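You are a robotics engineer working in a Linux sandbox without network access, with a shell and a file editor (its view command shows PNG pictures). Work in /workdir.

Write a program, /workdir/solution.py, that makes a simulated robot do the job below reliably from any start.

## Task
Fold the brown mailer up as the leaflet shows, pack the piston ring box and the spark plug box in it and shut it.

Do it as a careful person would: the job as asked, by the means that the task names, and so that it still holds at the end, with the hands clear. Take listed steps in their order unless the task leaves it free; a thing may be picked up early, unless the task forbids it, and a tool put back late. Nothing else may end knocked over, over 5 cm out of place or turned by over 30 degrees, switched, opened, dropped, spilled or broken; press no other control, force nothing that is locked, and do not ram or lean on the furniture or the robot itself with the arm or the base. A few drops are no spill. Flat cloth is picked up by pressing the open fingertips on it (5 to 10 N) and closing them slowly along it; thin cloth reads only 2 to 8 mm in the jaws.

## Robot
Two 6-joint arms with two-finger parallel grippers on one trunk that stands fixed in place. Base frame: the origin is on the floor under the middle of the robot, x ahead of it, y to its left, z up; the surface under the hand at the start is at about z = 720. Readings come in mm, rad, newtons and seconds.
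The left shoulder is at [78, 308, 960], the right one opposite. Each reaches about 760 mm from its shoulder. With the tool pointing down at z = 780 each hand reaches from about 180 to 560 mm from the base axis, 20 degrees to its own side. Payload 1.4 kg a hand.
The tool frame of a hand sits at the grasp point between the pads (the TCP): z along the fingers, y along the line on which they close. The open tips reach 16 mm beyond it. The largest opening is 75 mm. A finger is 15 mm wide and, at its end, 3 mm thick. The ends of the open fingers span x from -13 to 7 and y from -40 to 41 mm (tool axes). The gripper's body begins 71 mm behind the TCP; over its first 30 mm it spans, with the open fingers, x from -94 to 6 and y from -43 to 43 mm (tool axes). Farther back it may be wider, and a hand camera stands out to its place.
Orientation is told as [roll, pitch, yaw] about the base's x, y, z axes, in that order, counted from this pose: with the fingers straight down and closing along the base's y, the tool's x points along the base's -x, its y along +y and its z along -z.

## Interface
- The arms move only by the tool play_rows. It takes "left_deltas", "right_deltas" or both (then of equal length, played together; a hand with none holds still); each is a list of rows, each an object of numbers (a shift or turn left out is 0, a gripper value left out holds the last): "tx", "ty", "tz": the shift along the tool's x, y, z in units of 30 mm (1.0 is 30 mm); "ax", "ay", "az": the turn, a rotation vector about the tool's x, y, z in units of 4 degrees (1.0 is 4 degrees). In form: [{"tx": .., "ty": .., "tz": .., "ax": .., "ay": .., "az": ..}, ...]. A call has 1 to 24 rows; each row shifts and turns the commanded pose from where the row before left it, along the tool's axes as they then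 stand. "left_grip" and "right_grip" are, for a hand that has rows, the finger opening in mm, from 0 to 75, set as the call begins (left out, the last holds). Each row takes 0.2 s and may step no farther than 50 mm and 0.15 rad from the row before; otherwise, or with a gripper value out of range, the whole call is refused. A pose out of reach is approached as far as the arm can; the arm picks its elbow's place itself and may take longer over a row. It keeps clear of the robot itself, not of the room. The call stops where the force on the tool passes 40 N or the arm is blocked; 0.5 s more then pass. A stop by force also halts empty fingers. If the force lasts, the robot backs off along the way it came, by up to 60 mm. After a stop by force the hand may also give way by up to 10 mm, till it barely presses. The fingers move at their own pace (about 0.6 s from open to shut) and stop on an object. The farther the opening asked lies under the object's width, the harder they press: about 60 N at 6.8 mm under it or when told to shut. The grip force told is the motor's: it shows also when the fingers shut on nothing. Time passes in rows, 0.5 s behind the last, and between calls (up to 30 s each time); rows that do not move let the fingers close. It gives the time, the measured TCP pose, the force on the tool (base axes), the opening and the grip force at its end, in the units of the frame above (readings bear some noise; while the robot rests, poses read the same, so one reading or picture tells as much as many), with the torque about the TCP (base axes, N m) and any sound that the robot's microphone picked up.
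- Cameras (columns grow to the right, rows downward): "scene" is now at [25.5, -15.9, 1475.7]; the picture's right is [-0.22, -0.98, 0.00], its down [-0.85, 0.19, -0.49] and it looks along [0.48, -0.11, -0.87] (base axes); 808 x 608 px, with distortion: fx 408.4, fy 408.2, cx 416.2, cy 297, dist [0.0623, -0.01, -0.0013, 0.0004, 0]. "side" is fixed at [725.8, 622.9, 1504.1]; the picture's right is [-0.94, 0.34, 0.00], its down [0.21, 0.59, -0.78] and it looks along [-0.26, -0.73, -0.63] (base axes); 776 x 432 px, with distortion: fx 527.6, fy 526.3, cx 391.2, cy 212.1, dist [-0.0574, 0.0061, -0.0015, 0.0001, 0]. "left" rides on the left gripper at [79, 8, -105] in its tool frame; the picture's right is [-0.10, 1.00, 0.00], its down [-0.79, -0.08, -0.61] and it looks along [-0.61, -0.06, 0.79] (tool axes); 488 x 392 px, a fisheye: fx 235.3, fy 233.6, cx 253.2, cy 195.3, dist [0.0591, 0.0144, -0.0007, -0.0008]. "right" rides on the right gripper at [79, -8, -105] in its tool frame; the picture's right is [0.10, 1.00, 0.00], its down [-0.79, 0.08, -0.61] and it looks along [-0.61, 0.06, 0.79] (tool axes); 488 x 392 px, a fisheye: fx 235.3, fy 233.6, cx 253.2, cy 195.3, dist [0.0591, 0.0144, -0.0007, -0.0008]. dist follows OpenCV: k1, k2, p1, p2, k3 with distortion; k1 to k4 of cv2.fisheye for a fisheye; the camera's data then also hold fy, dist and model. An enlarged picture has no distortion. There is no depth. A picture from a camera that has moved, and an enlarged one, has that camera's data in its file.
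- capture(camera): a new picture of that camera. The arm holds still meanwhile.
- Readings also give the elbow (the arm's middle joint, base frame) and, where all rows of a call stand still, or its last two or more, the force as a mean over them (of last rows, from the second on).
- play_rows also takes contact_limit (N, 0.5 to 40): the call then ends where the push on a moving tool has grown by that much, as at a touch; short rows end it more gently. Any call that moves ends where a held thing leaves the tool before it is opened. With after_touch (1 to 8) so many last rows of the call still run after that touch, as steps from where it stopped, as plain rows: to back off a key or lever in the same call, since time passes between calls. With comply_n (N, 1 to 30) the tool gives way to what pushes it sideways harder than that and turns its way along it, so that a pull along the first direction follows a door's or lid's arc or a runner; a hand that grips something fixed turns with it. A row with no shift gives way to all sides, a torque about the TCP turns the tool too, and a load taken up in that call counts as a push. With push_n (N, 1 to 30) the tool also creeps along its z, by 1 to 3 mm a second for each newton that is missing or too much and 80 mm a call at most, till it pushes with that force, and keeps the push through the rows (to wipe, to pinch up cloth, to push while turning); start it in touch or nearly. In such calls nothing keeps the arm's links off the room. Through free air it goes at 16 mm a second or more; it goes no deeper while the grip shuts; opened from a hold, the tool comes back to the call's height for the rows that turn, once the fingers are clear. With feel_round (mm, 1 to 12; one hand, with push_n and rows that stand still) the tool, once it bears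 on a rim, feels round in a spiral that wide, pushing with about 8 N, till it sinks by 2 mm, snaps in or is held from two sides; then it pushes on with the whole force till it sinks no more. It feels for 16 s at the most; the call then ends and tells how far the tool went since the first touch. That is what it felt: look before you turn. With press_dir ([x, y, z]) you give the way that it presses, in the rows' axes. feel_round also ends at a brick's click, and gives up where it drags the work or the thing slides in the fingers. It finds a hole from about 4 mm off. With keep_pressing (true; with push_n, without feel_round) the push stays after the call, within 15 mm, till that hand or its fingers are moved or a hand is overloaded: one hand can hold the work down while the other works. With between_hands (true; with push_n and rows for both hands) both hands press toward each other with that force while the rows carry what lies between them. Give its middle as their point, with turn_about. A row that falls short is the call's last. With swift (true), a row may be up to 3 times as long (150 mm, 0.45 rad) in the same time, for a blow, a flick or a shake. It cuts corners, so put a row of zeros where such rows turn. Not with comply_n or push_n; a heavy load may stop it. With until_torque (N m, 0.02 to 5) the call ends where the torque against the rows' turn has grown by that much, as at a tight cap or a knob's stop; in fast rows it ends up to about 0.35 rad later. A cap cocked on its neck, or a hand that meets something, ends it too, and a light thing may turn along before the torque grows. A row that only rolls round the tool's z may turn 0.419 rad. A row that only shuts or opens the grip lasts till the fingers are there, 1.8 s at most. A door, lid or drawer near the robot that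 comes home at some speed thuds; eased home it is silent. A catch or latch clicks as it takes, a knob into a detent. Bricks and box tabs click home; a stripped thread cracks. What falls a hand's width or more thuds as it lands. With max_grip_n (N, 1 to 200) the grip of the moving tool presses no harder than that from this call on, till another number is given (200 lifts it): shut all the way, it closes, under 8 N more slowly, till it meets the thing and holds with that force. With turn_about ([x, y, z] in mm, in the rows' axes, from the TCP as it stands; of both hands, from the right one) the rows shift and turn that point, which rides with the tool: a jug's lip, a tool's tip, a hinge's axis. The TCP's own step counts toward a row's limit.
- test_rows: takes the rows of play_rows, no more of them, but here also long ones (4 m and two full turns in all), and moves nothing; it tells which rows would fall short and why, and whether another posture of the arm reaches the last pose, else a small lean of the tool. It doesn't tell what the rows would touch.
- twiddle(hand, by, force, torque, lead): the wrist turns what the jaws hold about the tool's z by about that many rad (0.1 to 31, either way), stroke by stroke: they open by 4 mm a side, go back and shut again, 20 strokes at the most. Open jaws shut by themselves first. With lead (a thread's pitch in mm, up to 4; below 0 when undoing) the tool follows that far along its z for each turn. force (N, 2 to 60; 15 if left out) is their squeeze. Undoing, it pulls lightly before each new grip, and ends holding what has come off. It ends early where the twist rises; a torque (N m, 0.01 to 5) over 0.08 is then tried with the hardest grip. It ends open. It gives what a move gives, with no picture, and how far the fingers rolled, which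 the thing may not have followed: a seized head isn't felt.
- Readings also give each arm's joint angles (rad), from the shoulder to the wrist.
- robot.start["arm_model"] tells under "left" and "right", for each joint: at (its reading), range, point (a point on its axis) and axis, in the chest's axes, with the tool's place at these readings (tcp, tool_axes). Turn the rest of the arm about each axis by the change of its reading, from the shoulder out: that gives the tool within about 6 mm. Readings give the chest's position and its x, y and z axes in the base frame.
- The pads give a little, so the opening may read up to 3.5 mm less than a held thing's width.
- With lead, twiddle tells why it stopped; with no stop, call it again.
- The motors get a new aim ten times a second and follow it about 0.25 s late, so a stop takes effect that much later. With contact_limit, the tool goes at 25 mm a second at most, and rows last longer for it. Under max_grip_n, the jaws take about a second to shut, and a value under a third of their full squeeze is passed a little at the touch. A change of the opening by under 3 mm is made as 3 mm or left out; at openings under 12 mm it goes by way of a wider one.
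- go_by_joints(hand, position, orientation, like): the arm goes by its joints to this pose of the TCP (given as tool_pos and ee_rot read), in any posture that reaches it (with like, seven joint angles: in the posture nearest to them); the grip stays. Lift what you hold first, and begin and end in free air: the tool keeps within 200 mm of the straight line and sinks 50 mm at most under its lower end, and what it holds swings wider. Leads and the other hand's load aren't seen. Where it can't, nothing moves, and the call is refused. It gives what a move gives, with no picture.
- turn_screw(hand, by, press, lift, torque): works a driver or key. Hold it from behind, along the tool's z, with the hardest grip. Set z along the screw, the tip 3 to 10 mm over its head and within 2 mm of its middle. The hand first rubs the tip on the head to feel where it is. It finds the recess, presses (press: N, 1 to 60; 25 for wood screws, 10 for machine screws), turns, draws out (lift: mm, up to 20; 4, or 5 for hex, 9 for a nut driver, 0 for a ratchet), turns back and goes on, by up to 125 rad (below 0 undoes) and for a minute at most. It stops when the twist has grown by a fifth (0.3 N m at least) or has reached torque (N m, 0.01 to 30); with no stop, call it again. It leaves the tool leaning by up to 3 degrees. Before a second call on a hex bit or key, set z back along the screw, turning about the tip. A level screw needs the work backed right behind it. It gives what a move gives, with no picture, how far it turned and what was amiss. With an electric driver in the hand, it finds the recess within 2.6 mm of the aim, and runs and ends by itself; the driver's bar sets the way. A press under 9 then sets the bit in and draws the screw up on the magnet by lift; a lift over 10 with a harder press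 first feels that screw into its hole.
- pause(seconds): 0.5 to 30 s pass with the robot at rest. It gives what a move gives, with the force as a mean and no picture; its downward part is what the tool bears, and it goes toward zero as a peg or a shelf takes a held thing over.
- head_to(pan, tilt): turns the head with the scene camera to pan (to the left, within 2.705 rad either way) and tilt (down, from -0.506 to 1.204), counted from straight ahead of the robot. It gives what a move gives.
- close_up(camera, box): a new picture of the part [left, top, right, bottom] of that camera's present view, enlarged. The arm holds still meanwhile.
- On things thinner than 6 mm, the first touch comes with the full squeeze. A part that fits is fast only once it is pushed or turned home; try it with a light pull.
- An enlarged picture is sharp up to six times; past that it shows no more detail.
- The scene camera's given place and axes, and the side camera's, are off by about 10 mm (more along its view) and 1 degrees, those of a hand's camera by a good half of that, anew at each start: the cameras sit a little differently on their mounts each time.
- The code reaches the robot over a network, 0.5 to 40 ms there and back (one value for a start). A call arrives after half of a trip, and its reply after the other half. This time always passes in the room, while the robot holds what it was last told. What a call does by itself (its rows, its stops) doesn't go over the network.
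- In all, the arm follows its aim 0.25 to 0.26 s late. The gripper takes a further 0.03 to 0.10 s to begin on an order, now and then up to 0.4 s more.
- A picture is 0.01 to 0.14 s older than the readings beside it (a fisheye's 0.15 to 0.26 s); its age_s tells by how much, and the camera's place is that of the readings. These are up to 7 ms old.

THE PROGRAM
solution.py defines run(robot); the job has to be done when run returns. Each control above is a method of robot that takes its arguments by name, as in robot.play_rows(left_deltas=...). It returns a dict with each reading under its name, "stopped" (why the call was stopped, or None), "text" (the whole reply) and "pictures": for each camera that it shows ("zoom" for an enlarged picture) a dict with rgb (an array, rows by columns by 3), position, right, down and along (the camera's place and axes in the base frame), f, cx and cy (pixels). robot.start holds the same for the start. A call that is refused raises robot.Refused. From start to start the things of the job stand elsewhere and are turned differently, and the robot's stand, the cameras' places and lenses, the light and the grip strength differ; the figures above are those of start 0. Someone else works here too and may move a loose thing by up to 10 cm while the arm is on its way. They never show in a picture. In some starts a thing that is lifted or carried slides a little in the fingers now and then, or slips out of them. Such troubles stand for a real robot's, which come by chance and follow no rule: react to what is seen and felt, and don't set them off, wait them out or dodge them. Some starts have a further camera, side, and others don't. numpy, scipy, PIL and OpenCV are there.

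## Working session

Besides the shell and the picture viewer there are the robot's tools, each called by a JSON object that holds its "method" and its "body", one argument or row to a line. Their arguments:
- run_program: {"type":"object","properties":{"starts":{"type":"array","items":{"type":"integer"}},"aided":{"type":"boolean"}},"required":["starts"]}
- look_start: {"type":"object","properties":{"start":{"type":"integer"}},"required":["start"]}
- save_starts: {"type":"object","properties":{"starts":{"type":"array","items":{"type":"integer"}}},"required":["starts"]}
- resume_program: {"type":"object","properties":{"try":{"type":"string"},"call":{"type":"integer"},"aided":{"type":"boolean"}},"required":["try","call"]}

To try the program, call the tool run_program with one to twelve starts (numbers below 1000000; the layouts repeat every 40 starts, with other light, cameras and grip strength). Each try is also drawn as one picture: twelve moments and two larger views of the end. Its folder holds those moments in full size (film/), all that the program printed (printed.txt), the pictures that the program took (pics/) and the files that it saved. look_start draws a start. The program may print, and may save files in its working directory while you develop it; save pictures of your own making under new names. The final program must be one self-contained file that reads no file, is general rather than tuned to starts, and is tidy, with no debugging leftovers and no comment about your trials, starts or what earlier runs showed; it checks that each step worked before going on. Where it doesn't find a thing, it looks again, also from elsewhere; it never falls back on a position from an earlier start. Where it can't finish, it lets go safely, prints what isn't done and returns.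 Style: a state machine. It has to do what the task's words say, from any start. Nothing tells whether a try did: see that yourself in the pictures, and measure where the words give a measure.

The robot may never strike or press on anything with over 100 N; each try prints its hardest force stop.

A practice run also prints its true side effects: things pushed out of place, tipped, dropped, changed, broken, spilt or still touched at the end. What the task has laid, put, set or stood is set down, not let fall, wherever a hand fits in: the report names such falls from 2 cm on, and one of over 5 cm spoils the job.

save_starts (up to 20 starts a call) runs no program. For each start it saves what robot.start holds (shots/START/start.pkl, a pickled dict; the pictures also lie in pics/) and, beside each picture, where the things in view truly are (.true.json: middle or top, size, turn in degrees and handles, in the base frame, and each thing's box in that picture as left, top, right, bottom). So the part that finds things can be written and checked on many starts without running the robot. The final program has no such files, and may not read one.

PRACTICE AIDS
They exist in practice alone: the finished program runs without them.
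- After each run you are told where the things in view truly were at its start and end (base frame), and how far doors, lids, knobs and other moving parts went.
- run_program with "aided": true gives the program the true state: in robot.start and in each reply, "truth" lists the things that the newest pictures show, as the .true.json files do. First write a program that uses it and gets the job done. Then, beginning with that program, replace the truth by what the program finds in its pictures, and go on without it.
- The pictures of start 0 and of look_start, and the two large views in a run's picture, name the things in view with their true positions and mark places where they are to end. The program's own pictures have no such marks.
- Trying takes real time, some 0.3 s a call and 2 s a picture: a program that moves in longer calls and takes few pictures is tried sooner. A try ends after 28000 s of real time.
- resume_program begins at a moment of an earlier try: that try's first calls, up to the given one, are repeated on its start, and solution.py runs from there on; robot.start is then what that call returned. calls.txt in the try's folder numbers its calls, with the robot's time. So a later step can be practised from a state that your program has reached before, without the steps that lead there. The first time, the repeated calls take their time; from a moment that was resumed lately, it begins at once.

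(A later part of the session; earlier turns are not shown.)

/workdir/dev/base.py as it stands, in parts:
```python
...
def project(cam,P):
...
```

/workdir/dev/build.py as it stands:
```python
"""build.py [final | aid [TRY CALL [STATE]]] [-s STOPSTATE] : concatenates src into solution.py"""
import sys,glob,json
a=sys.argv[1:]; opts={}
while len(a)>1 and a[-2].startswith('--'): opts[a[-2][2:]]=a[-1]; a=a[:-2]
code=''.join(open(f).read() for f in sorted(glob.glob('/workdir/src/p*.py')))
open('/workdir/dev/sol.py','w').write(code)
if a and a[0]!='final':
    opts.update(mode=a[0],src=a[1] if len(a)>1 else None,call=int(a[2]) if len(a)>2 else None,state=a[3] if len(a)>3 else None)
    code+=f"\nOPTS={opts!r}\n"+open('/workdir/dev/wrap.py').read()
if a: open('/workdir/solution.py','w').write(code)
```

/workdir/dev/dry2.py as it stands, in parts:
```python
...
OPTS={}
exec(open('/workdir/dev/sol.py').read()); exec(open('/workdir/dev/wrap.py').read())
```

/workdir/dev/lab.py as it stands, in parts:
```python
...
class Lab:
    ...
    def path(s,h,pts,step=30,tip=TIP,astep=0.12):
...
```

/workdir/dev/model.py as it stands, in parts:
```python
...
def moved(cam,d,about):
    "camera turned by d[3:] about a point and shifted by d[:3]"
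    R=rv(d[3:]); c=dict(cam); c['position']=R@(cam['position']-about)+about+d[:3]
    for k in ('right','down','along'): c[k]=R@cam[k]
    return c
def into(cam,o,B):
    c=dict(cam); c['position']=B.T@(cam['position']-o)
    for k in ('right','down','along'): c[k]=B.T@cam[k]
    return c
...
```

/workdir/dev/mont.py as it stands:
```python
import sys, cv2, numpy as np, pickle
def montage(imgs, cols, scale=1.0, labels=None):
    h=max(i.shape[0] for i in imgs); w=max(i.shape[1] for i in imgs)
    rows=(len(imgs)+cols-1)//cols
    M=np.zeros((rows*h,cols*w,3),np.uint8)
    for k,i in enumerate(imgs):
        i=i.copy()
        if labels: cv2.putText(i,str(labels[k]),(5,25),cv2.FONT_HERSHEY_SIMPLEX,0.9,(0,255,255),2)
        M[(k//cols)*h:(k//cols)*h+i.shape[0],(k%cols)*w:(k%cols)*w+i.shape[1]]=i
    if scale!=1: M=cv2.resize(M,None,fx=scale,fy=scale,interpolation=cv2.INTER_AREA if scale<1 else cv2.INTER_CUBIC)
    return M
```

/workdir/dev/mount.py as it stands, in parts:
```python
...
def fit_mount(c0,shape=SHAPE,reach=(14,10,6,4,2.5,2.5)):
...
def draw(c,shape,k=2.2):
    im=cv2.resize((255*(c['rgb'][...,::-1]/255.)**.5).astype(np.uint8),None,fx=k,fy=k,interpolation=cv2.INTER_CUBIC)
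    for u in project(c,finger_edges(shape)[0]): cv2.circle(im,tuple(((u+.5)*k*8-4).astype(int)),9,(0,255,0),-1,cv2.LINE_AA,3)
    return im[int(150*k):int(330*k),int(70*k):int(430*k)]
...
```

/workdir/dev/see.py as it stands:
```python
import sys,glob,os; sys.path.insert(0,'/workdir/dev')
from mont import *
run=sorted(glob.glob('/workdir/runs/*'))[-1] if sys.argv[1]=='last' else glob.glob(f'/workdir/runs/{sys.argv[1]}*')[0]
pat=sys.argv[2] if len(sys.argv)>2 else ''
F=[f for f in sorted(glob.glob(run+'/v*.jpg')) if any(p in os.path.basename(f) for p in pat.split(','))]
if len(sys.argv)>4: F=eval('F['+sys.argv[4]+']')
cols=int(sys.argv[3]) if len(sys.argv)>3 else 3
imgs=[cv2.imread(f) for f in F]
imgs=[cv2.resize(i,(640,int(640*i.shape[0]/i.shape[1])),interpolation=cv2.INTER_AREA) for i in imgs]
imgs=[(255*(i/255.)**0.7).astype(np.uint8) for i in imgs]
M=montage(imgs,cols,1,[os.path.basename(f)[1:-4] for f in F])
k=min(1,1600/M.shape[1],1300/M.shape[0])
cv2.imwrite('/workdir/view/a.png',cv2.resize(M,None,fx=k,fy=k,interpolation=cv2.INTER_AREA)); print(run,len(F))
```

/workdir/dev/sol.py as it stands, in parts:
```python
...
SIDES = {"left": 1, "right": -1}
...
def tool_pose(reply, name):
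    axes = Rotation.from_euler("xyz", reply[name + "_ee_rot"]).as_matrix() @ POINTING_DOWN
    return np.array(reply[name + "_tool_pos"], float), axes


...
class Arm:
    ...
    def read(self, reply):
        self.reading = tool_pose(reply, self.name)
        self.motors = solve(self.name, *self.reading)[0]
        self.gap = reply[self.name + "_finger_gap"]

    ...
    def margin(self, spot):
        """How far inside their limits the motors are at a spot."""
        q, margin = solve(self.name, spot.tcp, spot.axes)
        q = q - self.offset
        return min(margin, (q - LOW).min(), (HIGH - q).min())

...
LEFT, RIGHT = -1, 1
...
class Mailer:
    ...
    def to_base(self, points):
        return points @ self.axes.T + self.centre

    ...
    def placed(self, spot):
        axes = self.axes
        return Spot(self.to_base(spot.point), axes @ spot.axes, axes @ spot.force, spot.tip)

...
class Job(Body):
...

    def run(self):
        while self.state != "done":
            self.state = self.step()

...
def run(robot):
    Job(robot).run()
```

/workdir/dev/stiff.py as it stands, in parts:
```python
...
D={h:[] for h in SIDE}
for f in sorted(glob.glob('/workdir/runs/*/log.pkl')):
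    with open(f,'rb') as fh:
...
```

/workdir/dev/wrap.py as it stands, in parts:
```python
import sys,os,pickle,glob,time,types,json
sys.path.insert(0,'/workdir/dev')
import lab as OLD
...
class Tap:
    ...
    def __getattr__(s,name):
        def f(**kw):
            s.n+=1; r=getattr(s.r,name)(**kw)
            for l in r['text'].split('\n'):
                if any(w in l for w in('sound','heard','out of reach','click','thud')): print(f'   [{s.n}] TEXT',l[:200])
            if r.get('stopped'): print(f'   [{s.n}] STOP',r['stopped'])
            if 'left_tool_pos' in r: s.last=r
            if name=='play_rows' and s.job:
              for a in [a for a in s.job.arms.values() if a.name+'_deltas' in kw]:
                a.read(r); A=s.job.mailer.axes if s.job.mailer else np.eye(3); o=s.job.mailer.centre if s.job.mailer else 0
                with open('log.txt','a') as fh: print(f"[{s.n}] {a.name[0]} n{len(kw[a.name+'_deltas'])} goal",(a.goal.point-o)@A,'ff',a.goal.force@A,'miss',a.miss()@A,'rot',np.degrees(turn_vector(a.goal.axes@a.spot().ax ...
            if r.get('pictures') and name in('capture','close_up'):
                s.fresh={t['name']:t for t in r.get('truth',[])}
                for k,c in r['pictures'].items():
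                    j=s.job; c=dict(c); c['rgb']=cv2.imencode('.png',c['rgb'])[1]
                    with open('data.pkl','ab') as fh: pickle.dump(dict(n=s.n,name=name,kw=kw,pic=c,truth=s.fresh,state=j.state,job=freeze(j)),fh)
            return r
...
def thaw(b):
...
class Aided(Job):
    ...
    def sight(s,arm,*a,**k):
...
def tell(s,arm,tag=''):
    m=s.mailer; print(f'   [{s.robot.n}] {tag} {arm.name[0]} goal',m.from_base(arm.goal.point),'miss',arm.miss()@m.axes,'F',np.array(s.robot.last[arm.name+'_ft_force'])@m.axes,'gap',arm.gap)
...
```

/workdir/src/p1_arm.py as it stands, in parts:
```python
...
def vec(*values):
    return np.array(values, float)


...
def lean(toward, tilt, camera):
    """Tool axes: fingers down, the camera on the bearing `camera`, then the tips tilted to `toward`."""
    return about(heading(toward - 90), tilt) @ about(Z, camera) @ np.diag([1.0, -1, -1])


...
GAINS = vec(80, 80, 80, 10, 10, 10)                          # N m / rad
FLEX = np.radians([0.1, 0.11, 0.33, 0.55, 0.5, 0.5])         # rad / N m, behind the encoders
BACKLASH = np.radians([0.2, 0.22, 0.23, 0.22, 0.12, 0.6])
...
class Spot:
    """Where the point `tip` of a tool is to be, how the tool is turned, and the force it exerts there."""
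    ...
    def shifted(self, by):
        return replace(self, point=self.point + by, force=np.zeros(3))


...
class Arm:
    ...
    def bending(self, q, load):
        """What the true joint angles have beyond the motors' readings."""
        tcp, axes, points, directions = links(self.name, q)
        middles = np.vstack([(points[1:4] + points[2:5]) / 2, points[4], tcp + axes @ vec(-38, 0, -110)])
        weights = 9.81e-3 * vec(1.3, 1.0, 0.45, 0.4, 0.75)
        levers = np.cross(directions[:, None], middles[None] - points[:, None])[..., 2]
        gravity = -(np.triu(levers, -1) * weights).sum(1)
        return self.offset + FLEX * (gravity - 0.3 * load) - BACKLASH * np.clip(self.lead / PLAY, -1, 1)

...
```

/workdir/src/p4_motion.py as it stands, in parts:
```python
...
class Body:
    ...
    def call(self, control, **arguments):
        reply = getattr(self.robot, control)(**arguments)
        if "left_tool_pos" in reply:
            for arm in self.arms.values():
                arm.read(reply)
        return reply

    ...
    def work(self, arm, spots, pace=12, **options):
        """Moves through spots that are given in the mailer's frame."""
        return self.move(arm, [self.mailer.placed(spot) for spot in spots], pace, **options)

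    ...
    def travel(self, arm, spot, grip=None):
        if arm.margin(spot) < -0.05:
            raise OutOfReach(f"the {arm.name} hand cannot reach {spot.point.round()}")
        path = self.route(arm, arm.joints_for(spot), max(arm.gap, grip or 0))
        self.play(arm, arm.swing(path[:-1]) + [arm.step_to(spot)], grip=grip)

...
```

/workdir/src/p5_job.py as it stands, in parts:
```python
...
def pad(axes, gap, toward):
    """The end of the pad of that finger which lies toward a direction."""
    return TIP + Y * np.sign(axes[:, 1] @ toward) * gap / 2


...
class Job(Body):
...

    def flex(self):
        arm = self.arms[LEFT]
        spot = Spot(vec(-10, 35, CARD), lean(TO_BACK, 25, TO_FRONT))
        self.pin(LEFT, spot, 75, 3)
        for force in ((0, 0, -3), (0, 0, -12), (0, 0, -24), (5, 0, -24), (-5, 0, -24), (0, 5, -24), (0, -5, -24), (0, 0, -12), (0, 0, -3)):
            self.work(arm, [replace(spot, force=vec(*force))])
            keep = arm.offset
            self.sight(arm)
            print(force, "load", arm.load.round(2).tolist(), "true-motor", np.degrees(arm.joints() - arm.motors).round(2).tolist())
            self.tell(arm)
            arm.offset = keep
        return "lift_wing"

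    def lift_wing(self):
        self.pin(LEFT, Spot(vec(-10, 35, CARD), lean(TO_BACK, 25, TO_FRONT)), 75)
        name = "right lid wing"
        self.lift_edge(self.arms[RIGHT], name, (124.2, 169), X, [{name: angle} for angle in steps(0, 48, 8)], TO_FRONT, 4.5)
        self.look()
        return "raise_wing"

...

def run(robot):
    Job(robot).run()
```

{"method": "resume_program", "body": {
  "try": "026_start5",
  "call": 79,
  "aided": true
}}

```text
start 5: the program ran to its end; ended at 172 s after 39 calls; force stops 0; side effects: spares mailer is still touched; picture: runs/027_start5/film.png
truly, at the start (base frame, mm): brown mailer middle [341.0, -71.0, 721.0], turned -121.0 degrees; piston ring box middle [530.0, 145.0, 728.0], turned -90.0 degrees; brown mailer inside top [344.0, -73.0, 723.0], turned -121.0 degrees; spark plug box middle [362.0, 154.0, 730.0], turned 167.0 degrees; brown mailer right back ear middle [353.0, -201.0, 721.0], turned to 0.0 degrees (shut 90.0, open 0.0); brown mailer right lid wing middle [426.0, -236.0, 721.0], turned to 0.0 degrees (shut 90.0, open 0.0); brown mailer back wall middle [409.0, -113.0, 721.0], turned to -0.0 degrees (shut 90.0, open 0.0); brown mailer lid middle [476.0, -154.0, 721.0], turned to -0.0 degrees (shut 90.0, open 0.0); brown mailer right outer wall middle [280.0, -170.0, 721.0], turned to -0.0 degrees (shut 90.0, open 0.0); brown mailer right wall top middle [263.0, -198.0, 721.0], turned to -0.0 degrees (shut 90.0, open 0.0); brown mailer right inner wall middle [247.0, -225.0, 721.0], turned to -0.0 degrees (shut 90.0, open 0.0); brown mailer tuck flap middle [540.0, -193.0, 721.0], turned to -0.0 degrees (shut 90.0, open 0.0); lapping stick middle [350.0, -370.0, 729.0],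 turned -127.0 degrees; brown mailer left inner wall middle [435.0, 83.0, 721.0], turned to -0.0 degrees (shut 90.0, open 0.0); brown mailer left lid wing middle [526.0, -72.0, 721.0], turned to 0.0 degrees (shut 90.0, open 0.0); brown mailer left back ear middle [462.0, -23.0, 721.0], turned to 0.0 degrees (shut 90.0, open 0.0)
truly, at the end (base frame, mm): brown mailer middle [385.0, 29.0, 721.0], turned -110.0 degrees; piston ring box middle [600.0, 366.0, 728.0], turned 7.0 degrees; brown mailer inside top [389.0, 27.0, 723.0], turned -110.0 degrees; spark plug box middle [595.0, 208.0, 730.0], turned 167.0 degrees; brown mailer back wall middle [460.0, 1.0, 721.0], turned to 0.0 degrees (shut 90.0, open 0.0); brown mailer right lid wing middle [501.0, -116.0, 722.0], turned to 0.0 degrees (shut 90.0, open 0.0); brown mailer right back ear middle [423.0, -96.0, 722.0], turned to 0.1 degrees (shut 90.0, open 0.0); brown mailer left back ear middle [495.0, 100.0, 722.0], turned to 0.0 degrees (shut 90.0, open 0.0); brown mailer left outer wall middle [425.0, 137.0, 722.0], turned to 0.0 degrees (shut 90.0, open 0.0); brown mailer front wall middle [310.0, 56.0, 722.0], turned to 0.0 degrees (shut 90.0, open 0.0); brown mailer lid middle [534.0, -26.0, 721.0], turned to -0.0 degrees (shut 90.0, open 0.0); brown mailer right outer wall middle [345.0, -80.0, 722.0], turned to 0.0 degrees (shut 90.0, open 0.0); brown mailer left wall top middle [436.0, 168.0, 722.0], turned to -0.1 degrees (shut 90.0, open 0.0); brown mailer tuck flap middle [604.0, -52.0, 721.0], turned to 0.0 degrees (shut 90.0, open 0.0); brown mailer left front ear middle [347.0, 154.0, 722.0], turned to 0.0 degrees (shut 90.0, open 0.0); brown mailer left lid wing middle [567.0, 64.0, 722.0], turned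 to 0.0 degrees (shut 90.0, open 0.0)
truly, parts that move: brown mailer right back ear turns from 90 (shut) to 0 (open) degrees: 0 at the start, 0 to 0.1 on the way, 0.1 at the end; brown mailer right lid wing turns from 90 (shut) to 0 (open) degrees: 0 at the start, 0 to 0 on the way, 0 at the end; brown mailer back wall turns from 90 (shut) to 0 (open) degrees: -0 at the start, -0 to -0 on the way, 0 at the end; brown mailer lid turns from 90 (shut) to 0 (open) degrees: -0 at the start, -0 to -0 on the way, -0 at the end; brown mailer right outer wall turns from 90 (shut) to 0 (open) degrees: -0 at the start, -0 to -0 on the way, 0 at the end; brown mailer right wall top turns from 90 (shut) to 0 (open) degrees: -0 at the start, -0 to -0 on the way, -0 at the end; brown mailer right inner wall turns from 90 (shut) to 0 (open) degrees: -0 at the start, -0 to -0 on the way, 0 at the end; brown mailer tuck flap turns from 90 (shut) to 0 (open) degrees: -0 at the start, -0 to -0 on the way, 0 at the end
otor [0.48, -2.03, 3.99, -5.8, -0.26, 4.54]
   [87]  l goal [-10.   35.    2.8] miss [ 1.3  1.2 -2.1] F [ 0.8 -1.5 17.3] gap 74.8
[89] SIGHT l corr [-0.7  1.4  0.8] inl 184 / 226
(0, 0, -24) load [0.0, 10.39, 5.94, 1.56, -0.26, -0.0] true-motor [0.46, -2.48, 3.42, -6.26, -0.27, 4.77]
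   [89]  l goal [-10.   35.    2.8] miss [ 1.2  1.5 -1.9] F [-0.2 -0.2 26.7] gap 74.8
[91] SIGHT l corr [-3.7  2.5  1.2] inl 183 / 226
(5, 0, -24) load [2.17, 10.01, 5.26, 1.16, -1.13, 0.22] true-motor [0.1, -2.51, 3.49, -6.19, 0.07, 4.6]
   [91]  l goal [-10.   35.    2.8] miss [ 1.1  1.1 -1.9] F [-5.  -1.2 27.4] gap 74.8
[93] SIGHT l corr [1.1 0.8 0.9] inl 185 / 227
(-5, 0, -24) load [-2.17, 10.77, 6.62, 1.96, 0.61, -0.22] true-motor [0.6, -2.5, 3.28, -6.18, -0.83, 4.86]
   [93]  l goal [-10.   35.    2.8] miss [ 1.5  1.3 -2. ] F [ 5.2 -1.3 28.6] gap 74.8
[95] SIGHT l corr [-1.9 -3.2 -3.3] inl 185 / 227
(0, 5, -24) load [-0.67, 9.27, 3.93, 0.37, 0.01, -0.0] true-motor [0.52, -2.09, 3.91, -5.74, -0.37, 4.58]
   [95]  l goal [-10.   35.    2.8] miss [ 1.6  1.3 -1.9] F [ 0.1 -7.1 28.4] gap 74.8
[97] SIGHT l corr [-1.8  1.7 -0.1] inl 184 / 226
(0, -5, -24) load [0.67, 11.52, 7.96, 2.75, -0.53, -0.0] true-motor [0.25, -2.42, 3.31, -6.69, -0.33, 4.9]
   [97]  l goal [-10.   35.    2.8] miss [ 1.2  1.4 -1.9] F [ 2.1  4.7 26.2] gap 74.8
[99] SIGHT l corr [-2.4 -2.4 -2.6] inl 185 / 226
(0, 0, -12) load [0.0, 5.2, 2.97, 0.78, -0.13, -0.0] true-motor [0.45, -2.06, 4.06, -5.93, -0.24, 4.57]
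   [99]  l goal [-10.   35.    2.8] miss [ 1.3  1.1 -1.8] F [-0.2 -3.3 18.1] gap 74.8
[101] SIGHT l corr [-2.8 -1.7 -1.6] inl 186 / 227
(0, 0, -3) load [0.0, 1.3, 0.74, 0.19, -0.03, -0.0] true-motor [0.36, -1.97, 4.06, -5.53, -0.33, 4.39]
   [101]  l goal [-10.   35.    2.8] miss [ 1.4  1.5 -2.1] F [ 1.  -2.3  8.9] gap 74.8
== [101] lift_wing
[104] SIGHT l corr [-0.5 -2.1  0.9] inl 228 / 272
   [106] pin l goal [-10.   35.    2.8] miss [-1.7 -0.8 -5.2] F [ 0.5 -2.3 25.2] gap 74.8
[108] SIGHT r corr [-3.1  6.3 10.5] inl 133 / 148
   [112] over r goal [128.7 169.    7. ] miss [-1.3  1.2 -2.6] F [ 1.6 -1.5  9.2] gap 40.0
   [113] landed r goal [128.7 169.    0. ] miss [-2.2  0.8 -9.4] F [ 1.2 -3.7  9.9] gap 39.9
   [114] pushed r goal [124.2 169.    0. ] miss [27.3 -4.7 -6.9] F [ 0.7 -0.5  0.4] gap 40.0
   [115] lifted r goal [107.7 169.   37.4] miss [21.4 -1.2  2.8] F [ 1.9 -2.8 -0.3] gap 40.0
[116] LOOK lifted box 385,29,0 -110 t0 | 
[118] LOOK  box 385,29,0 -110 t0 | 
== [118] stop before raise_wing
```

```bash
cd /workdir; R=$(ls -d runs/* | tail -1); grep -E '^\[(10[7-9]|11[0-5])\]' $R/log.txt; cat > dev/ld.py <<'E'
import sys,glob; sys.path.insert(0,'/workdir/dev')
OPTS={}
exec(open('/workdir/dev/sol.py').read()); exec(open('/workdir/dev/wrap.py').read().replace('def run(','def run_('))
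def rundir(r): return sorted(glob.glob('/workdir/runs/*'))[-1] if r=='last' else glob.glob(f'/workdir/runs/{r}*')[0]
def data(r):
    with open(rundir(r)+'/data.pkl','rb') as f:
        while True:
            try: d=pickle.load(f)
            except EOFError: return
            d['pic']['rgb']=cv2.imdecode(d['pic']['rgb'],1); d['job']=thaw(d['job']); yield d
E
python3 - <<'E'
exec(open('/workdir/dev/ld.py').read())
for d in data('last'):
    if d['n']==108:
        j=d['job']; a=j.arms[RIGHT]; print(a.motors.round(2).tolist(),np.degrees(a.offset),a.margin(a.goal),{k:(v*[1,1,1,57,57,57]).round(2).tolist() for k,v in j.mount.items()},d['pic']['age_s'])
        c=OLD.into(d['pic'],*a.reading); import mount
        dd,info=mount.fit_mount(c)
r=pickle.load(open('/workdir/shots/5/start.pkl','rb')); ims=[]
import mount
for h in SIDES:
    c=OLD.into(r['pictures'][h],*tool_pose(r,h)); dd,info=mount.fit_mount(c); print(h,info['inl']); ims.append(mount.draw(OLD.moved(c,dd,c['position']),mount.SHAPE))
cv2.imwrite('/workdir/view/a.png',np.hstack(ims))
E
```

```text
[107] r n14 goal [128.7 169.   30. ] ff [0. 0. 0.] miss [ 0.9 -2.8  0.3] rot [-0.4 -0.1  0.1] F [ 2.3 -2.9  0.8] g 40.0 | lead [ 0.4  1.  -0.8 -0.7 -0.5  1. ] lack [ 0.1 -0.3  0.6  0.1 -0.1 -0. ]
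[109] r n2 goal [128.7 169.    7. ] ff [0. 0. 0.] miss [-1.5  0.7 -2.9] rot [-0.1  0.2  0.2] F [ 0.8 -0.7  4.6] g 40.0 | lead [ 0.4  1.   0.8 -0.7 -0.5  1. ] lack [ 0.   0.7 -0.7 -0.  -0.3 -0.2]
[110] r n1 goal [128.7 169.    7. ] ff [0. 0. 0.] miss [-3.6  3.5 -1.9] rot [1.1 0.8 0.3] F [ 1.8 -2.6  5.4] g 40.0 | lead [ 0.4  1.7 -0.8 -0.7 -0.7 -1. ] lack [ 0.1 -0.1  0.4 -1.7 -0.1 -0.2]
[111] r n1 goal [128.7 169.    7. ] ff [0. 0. 0.] miss [-1.5  1.4 -3.4] rot [0.6 0.6 0.2] F [0.2 0.2 7.7] g 40.0 | lead [ 0.4  1.7  0.8 -2.4 -0.7 -1.2] lack [ 0.  -0.   0.9 -1.6 -0.2 -0.2]
[112] r n1 goal [128.7 169.    7. ] ff [0. 0. 0.] miss [-1.3  1.2 -2.6] rot [0.1 0.2 0.2] F [ 1.6 -1.5  9.2] g 40.0 | lead [ 0.4  1.7  1.7 -2.7 -0.9 -1.3] lack [ 0.   0.5 -0.3 -0.4 -0.1 -0.2]
[113] r n4 goal [128.7 169.    0. ] ff [ 0.  0. -5.] miss [-2.2  0.8 -9.4] rot [-0.1  1.1  0.1] F [ 1.2 -3.7  9.9] g 39.9 | lead [ 0.4  1.   0.8 -0.7 -0.5 -1. ] lack [-0.2  0.9  0.6 -2.  -1.  -0.2]
[114] r n8 goal [124.2 169.    0. ] ff [-4.5  0.  -1. ] miss [27.3 -4.7 -6.9] rot [-1.3 -4.8  0.1] F [ 0.7 -0.5  0.4] g 40.0 | lead [ 0.4  1.  -0.8  0.7 -0.1  1. ] lack [-1.1 -0.   1.3  2.8  3.  -1.6]
[115] r n13 goal [107.7 169.   37.4] ff [-3.8  0.  -2.7] miss [21.4 -1.2  2.8] rot [-0.6 -3.8 -0.2] F [ 1.9 -2.8 -0.3] g 40.0 | lead [ 0.4  1.  -0.8  0.7  0.5  1. ] lack [-0.9 -0.8  0.6  3.1  2.6 -1. ]
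[0.24, 1.02, 1.11, 0.87, 1.39, 0.62] [ 1.   0.5 -2.3  0.2  2.3 -0.1] 0.2959071605995477 {'left': [-1.04, 3.81, -4.91, -0.21, 0.43, -0.03], 'right': [-0.62, 7.6, 0.02, -0.25, -0.07, -0.22]} 0.18
left 86
right 62
```

View /workdir/view/a.png

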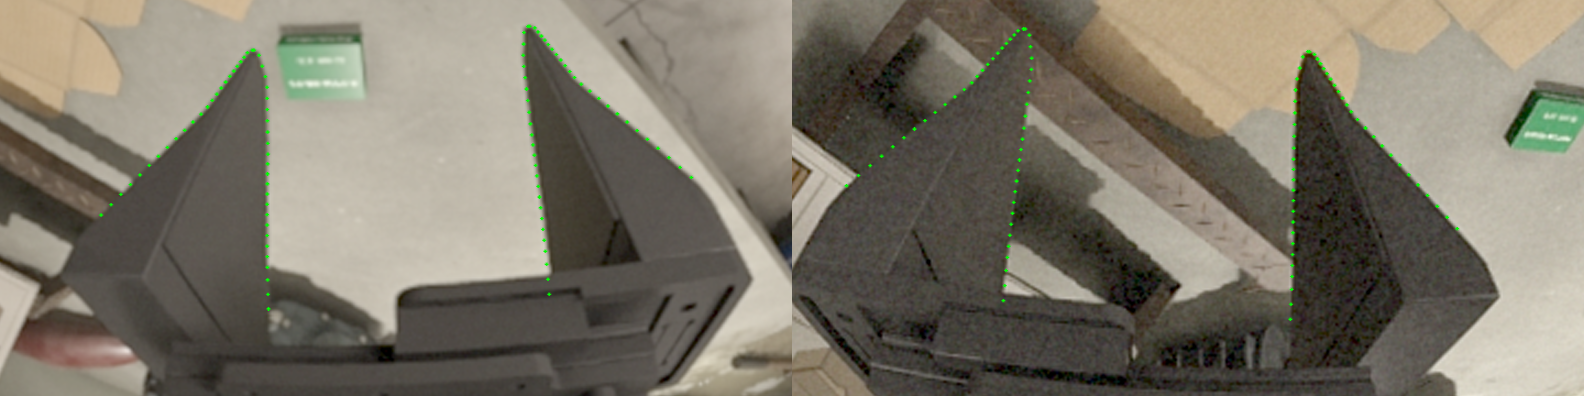

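```bash
cd /workdir; python3 - <<'E'
s=open('src/p1_arm.py').read()
s=s.replace("FLEX * (gravity - 0.3 * load)","SAG * gravity - FLEX * load")
s=s.replace("FLEX = np.radians([0.1, 0.11, 0.33, 0.55, 0.5, 0.5])         # rad / N m, behind the encoders","FLEX = np.radians([0.11, 0.06, 0.11, 0.4, 0.5, 0.5])         # rad / N m, behind the encoders\nSAG = np.radians([0, 0.11, 0.33, 0.55, 0.5, 0.5])            # the same under the arm's own weight")
open('src/p1_arm.py','w').write(s)
s=open('src/p5_job.py').read()
a=s.index("    def flex(self"); b=s.index("    def lift_wing")
s=s[:a]+s[b:]
open('src/p5_job.py','w').write(s)
s=open('dev/wrap.py').read()
s=s.replace("def run(robot):","exec(open('/workdir/dev/exp.py').read())\ndef run(robot):")
open('dev/wrap.py','w').write(s)
E
cat > dev/exp.py <<'E'
def exp(self):
    arm=self.arms[RIGHT]; axes=lean(180,10,270); tip=pad(axes,40,X); landing=Spot(vec(128.7,169,0),axes,tip=tip)
    self.travel(arm,self.mailer.placed(landing.shifted(30*Z)),grip=40); self.sight(arm); self.tell(arm); self.call('pause',seconds=1); self.sight(arm); self.tell(arm)
    self.work(arm,[landing.shifted(15*Z)]); self.sight(arm); self.tell(arm)
    self.work(arm,[replace(landing,force=-5*Z)],pace=2.5); self.tell(arm); self.sight(arm); self.tell(arm)
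    self.sidecam={k:v for k,v in self.call('capture',camera='side')['pictures']['side'].items() if k!='rgb'}
    u=OLD.project(self.sidecam,self.mailer.to_base(vec(110,169,20)))[0]; h=36
    r=self.call('close_up',camera='side',box=[int(u[0]-h*1.33),int(u[1]-h),int(u[0]+h*1.33),int(u[1]+h)]); cv2.imwrite('v999_side.jpg',r['pictures']['zoom']['rgb'][...,::-1])
    return 'done'
Job.exp=exp
E
python3 dev/build.py aid 026 79 exp
```

```text
(no output)
```

{"method": "resume_program", "body": {
  "try": "026_start5",
  "call": 79,
  "aided": true
}}

```text
start 5: the program ran to its end; ended at 144 s after 10 calls; force stops 0; side effects: wheel ramp is still touched; picture: runs/028_start5/film.png
truly, at the start (base frame, mm): brown mailer middle [341.0, -71.0, 721.0], turned -121.0 degrees; piston ring box middle [530.0, 145.0, 728.0], turned -90.0 degrees; brown mailer inside top [344.0, -73.0, 723.0], turned -121.0 degrees; spark plug box middle [362.0, 154.0, 730.0], turned 167.0 degrees; brown mailer right back ear middle [353.0, -201.0, 721.0], turned to 0.0 degrees (shut 90.0, open 0.0); brown mailer right lid wing middle [426.0, -236.0, 721.0], turned to 0.0 degrees (shut 90.0, open 0.0); brown mailer back wall middle [409.0, -113.0, 721.0], turned to -0.0 degrees (shut 90.0, open 0.0); brown mailer lid middle [476.0, -154.0, 721.0], turned to -0.0 degrees (shut 90.0, open 0.0); brown mailer right outer wall middle [280.0, -170.0, 721.0], turned to -0.0 degrees (shut 90.0, open 0.0); brown mailer right wall top middle [263.0, -198.0, 721.0], turned to -0.0 degrees (shut 90.0, open 0.0); brown mailer right inner wall middle [247.0, -225.0, 721.0], turned to -0.0 degrees (shut 90.0, open 0.0); brown mailer tuck flap middle [540.0, -193.0, 721.0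], turned to -0.0 degrees (shut 90.0, open 0.0); lapping stick middle [350.0, -370.0, 729.0], turned -127.0 degrees; brown mailer left inner wall middle [435.0, 83.0, 721.0], turned to -0.0 degrees (shut 90.0, open 0.0); brown mailer left lid wing middle [526.0, -72.0, 721.0], turned to 0.0 degrees (shut 90.0, open 0.0); brown mailer left back ear middle [462.0, -23.0, 721.0], turned to 0.0 degrees (shut 90.0, open 0.0)
truly, at the end (base frame, mm): brown mailer middle [385.0, 29.0, 722.0], turned -110.0 degrees; piston ring box middle [600.0, 366.0, 728.0], turned 7.0 degrees; brown mailer inside top [389.0, 27.0, 723.0], turned -110.0 degrees; spark plug box middle [595.0, 208.0, 730.0], turned 167.0 degrees; brown mailer right lid wing middle [501.0, -116.0, 722.0], turned to 0.0 degrees (shut 90.0, open 0.0); brown mailer right back ear middle [423.0, -96.0, 722.0], turned to 0.1 degrees (shut 90.0, open 0.0); brown mailer lid middle [534.0, -26.0, 722.0], turned to -0.0 degrees (shut 90.0, open 0.0); brown mailer tuck flap middle [604.0, -51.0, 721.0], turned to 0.0 degrees (shut 90.0, open 0.0); brown mailer back wall middle [460.0, 1.0, 722.0], turned to 0.0 degrees (shut 90.0, open 0.0); brown mailer right outer wall middle [345.0, -80.0, 722.0], turned to 0.0 degrees (shut 90.0, open 0.0); brown mailer right wall top middle [334.0, -111.0, 722.0], turned to -0.0 degrees (shut 90.0, open 0.0); brown mailer right inner wall middle [323.0, -141.0, 722.0], turned to 0.0 degrees (shut 90.0, open 0.0); brown mailer left lid wing middle [567.0, 64.0, 722.0], turned to 0.0 degrees (shut 90.0, open 0.0); brown mailer left back ear middle [495.0, 100.0, 722.0], turned to 0.0 degrees (shut 90.0, open 0.0); brown mailer right front ear middle [275.0, -42.0, 722.0], turned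 to 0.1 degrees (shut 90.0, open 0.0); brown mailer front wall middle [310.0, 56.0, 722.0], turned to 0.0 degrees (shut 90.0, open 0.0)
truly, parts that move: brown mailer right back ear turns from 90 (shut) to 0 (open) degrees: 0 at the start, 0 to 0.1 on the way, 0.1 at the end; brown mailer right lid wing turns from 90 (shut) to 0 (open) degrees: 0 at the start, 0 to 0 on the way, 0 at the end; brown mailer back wall turns from 90 (shut) to 0 (open) degrees: -0 at the start, -0 to -0 on the way, 0 at the end; brown mailer lid turns from 90 (shut) to 0 (open) degrees: -0 at the start, -0 to -0 on the way, -0 at the end; brown mailer right outer wall turns from 90 (shut) to 0 (open) degrees: -0 at the start, -0 to -0 on the way, 0 at the end; brown mailer right wall top turns from 90 (shut) to 0 (open) degrees: -0 at the start, -0 to -0 on the way, -0 at the end; brown mailer right inner wall turns from 90 (shut) to 0 (open) degrees: -0 at the start, -0 to -0 on the way, 0 at the end; brown mailer tuck flap turns from 90 (shut) to 0 (open) degrees: -0 at the start, -0 to -0 on the way, 0 at the end
== [79] exp
[81] SIGHT r corr [-3.5  5.7 10.1] inl 156 / 165
   [81]  r goal [128.7 169.   30. ] miss [  3.9  -6.1 -10.1] F [ 1.9 -2.4  0.3] gap 40.0
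[83] SIGHT r corr [-0.4 -0.2  0.4] inl 159 / 166
   [83]  r goal [128.7 169.   30. ] miss [  4.3  -6.  -10.5] F [ 1.4 -3.2 -0.8] gap 40.0
[85] SIGHT r corr [ 1.6 -2.4 -0.8] inl 124 / 129
   [85]  r goal [128.7 169.   15. ] miss [-0.7  3.4  2.4] F [ 1.6 -1.1  1. ] gap 40.0
   [86]  r goal [128.7 169.    0. ] miss [-2.   2.8 -9.2] F [ 1.3 -2.7 10.7] gap 40.0
[87] SIGHT r corr [ 0.2 -0.9 -0.5] inl 118 / 122
   [87]  r goal [128.7 169.    0. ] miss [-2.2  3.7 -8.7] F [ 1.3 -2.7 10.7] gap 40.0
```

```bash
cd /workdir; python3 dev/see.py last '' 2 -2:
```

```text
/workdir/runs/028_start5 2
```

View /workdir/view/a.png

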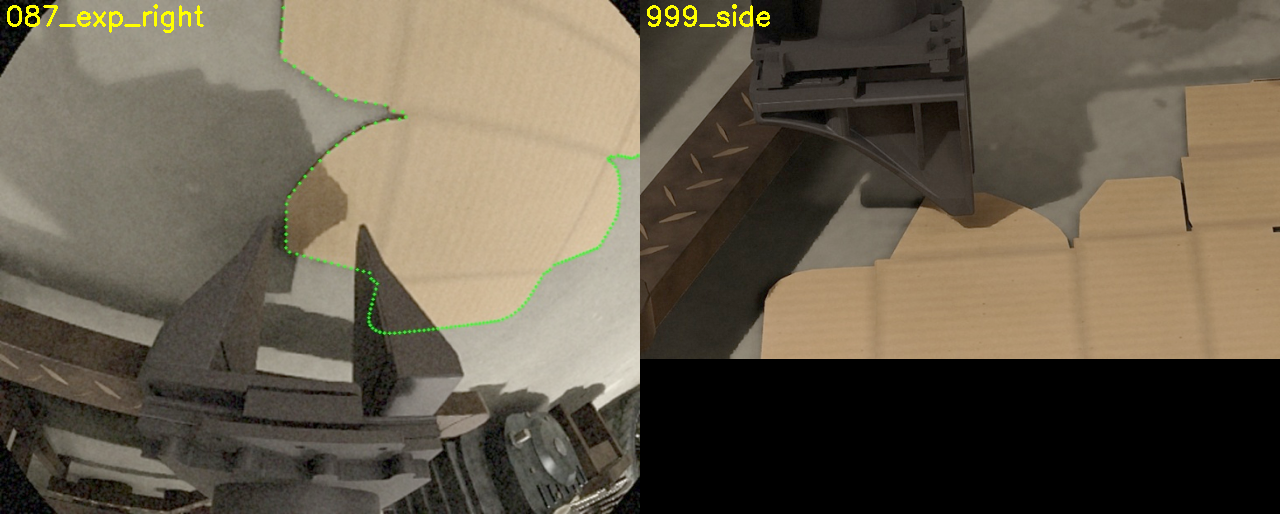

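```bash
cd /workdir; ls; wc -l src/* dev/*.py
```

```text
dev
pics
runs
shots
solution.py
src
start0
view
   277 src/p1_arm.py
   132 src/p2_mailer.py
   134 src/p4_motion.py
   283 src/p5_job.py
    53 dev/base.py
    10 dev/build.py
    39 dev/cal.py
    19 dev/cal2.py
    31 dev/cal3.py
    39 dev/dry.py
     5 dev/dry2.py
    10 dev/exp.py
    17 dev/fing.py
    22 dev/geo.py
    16 dev/kin.py
   122 dev/lab.py
    10 dev/ld.py
   105 dev/model.py
    11 dev/mont.py
    55 dev/mount.py
    13 dev/rect.py
    13 dev/see.py
   826 dev/sol.py
    18 dev/stiff.py
   114 dev/wrap.py
  2374 total
```

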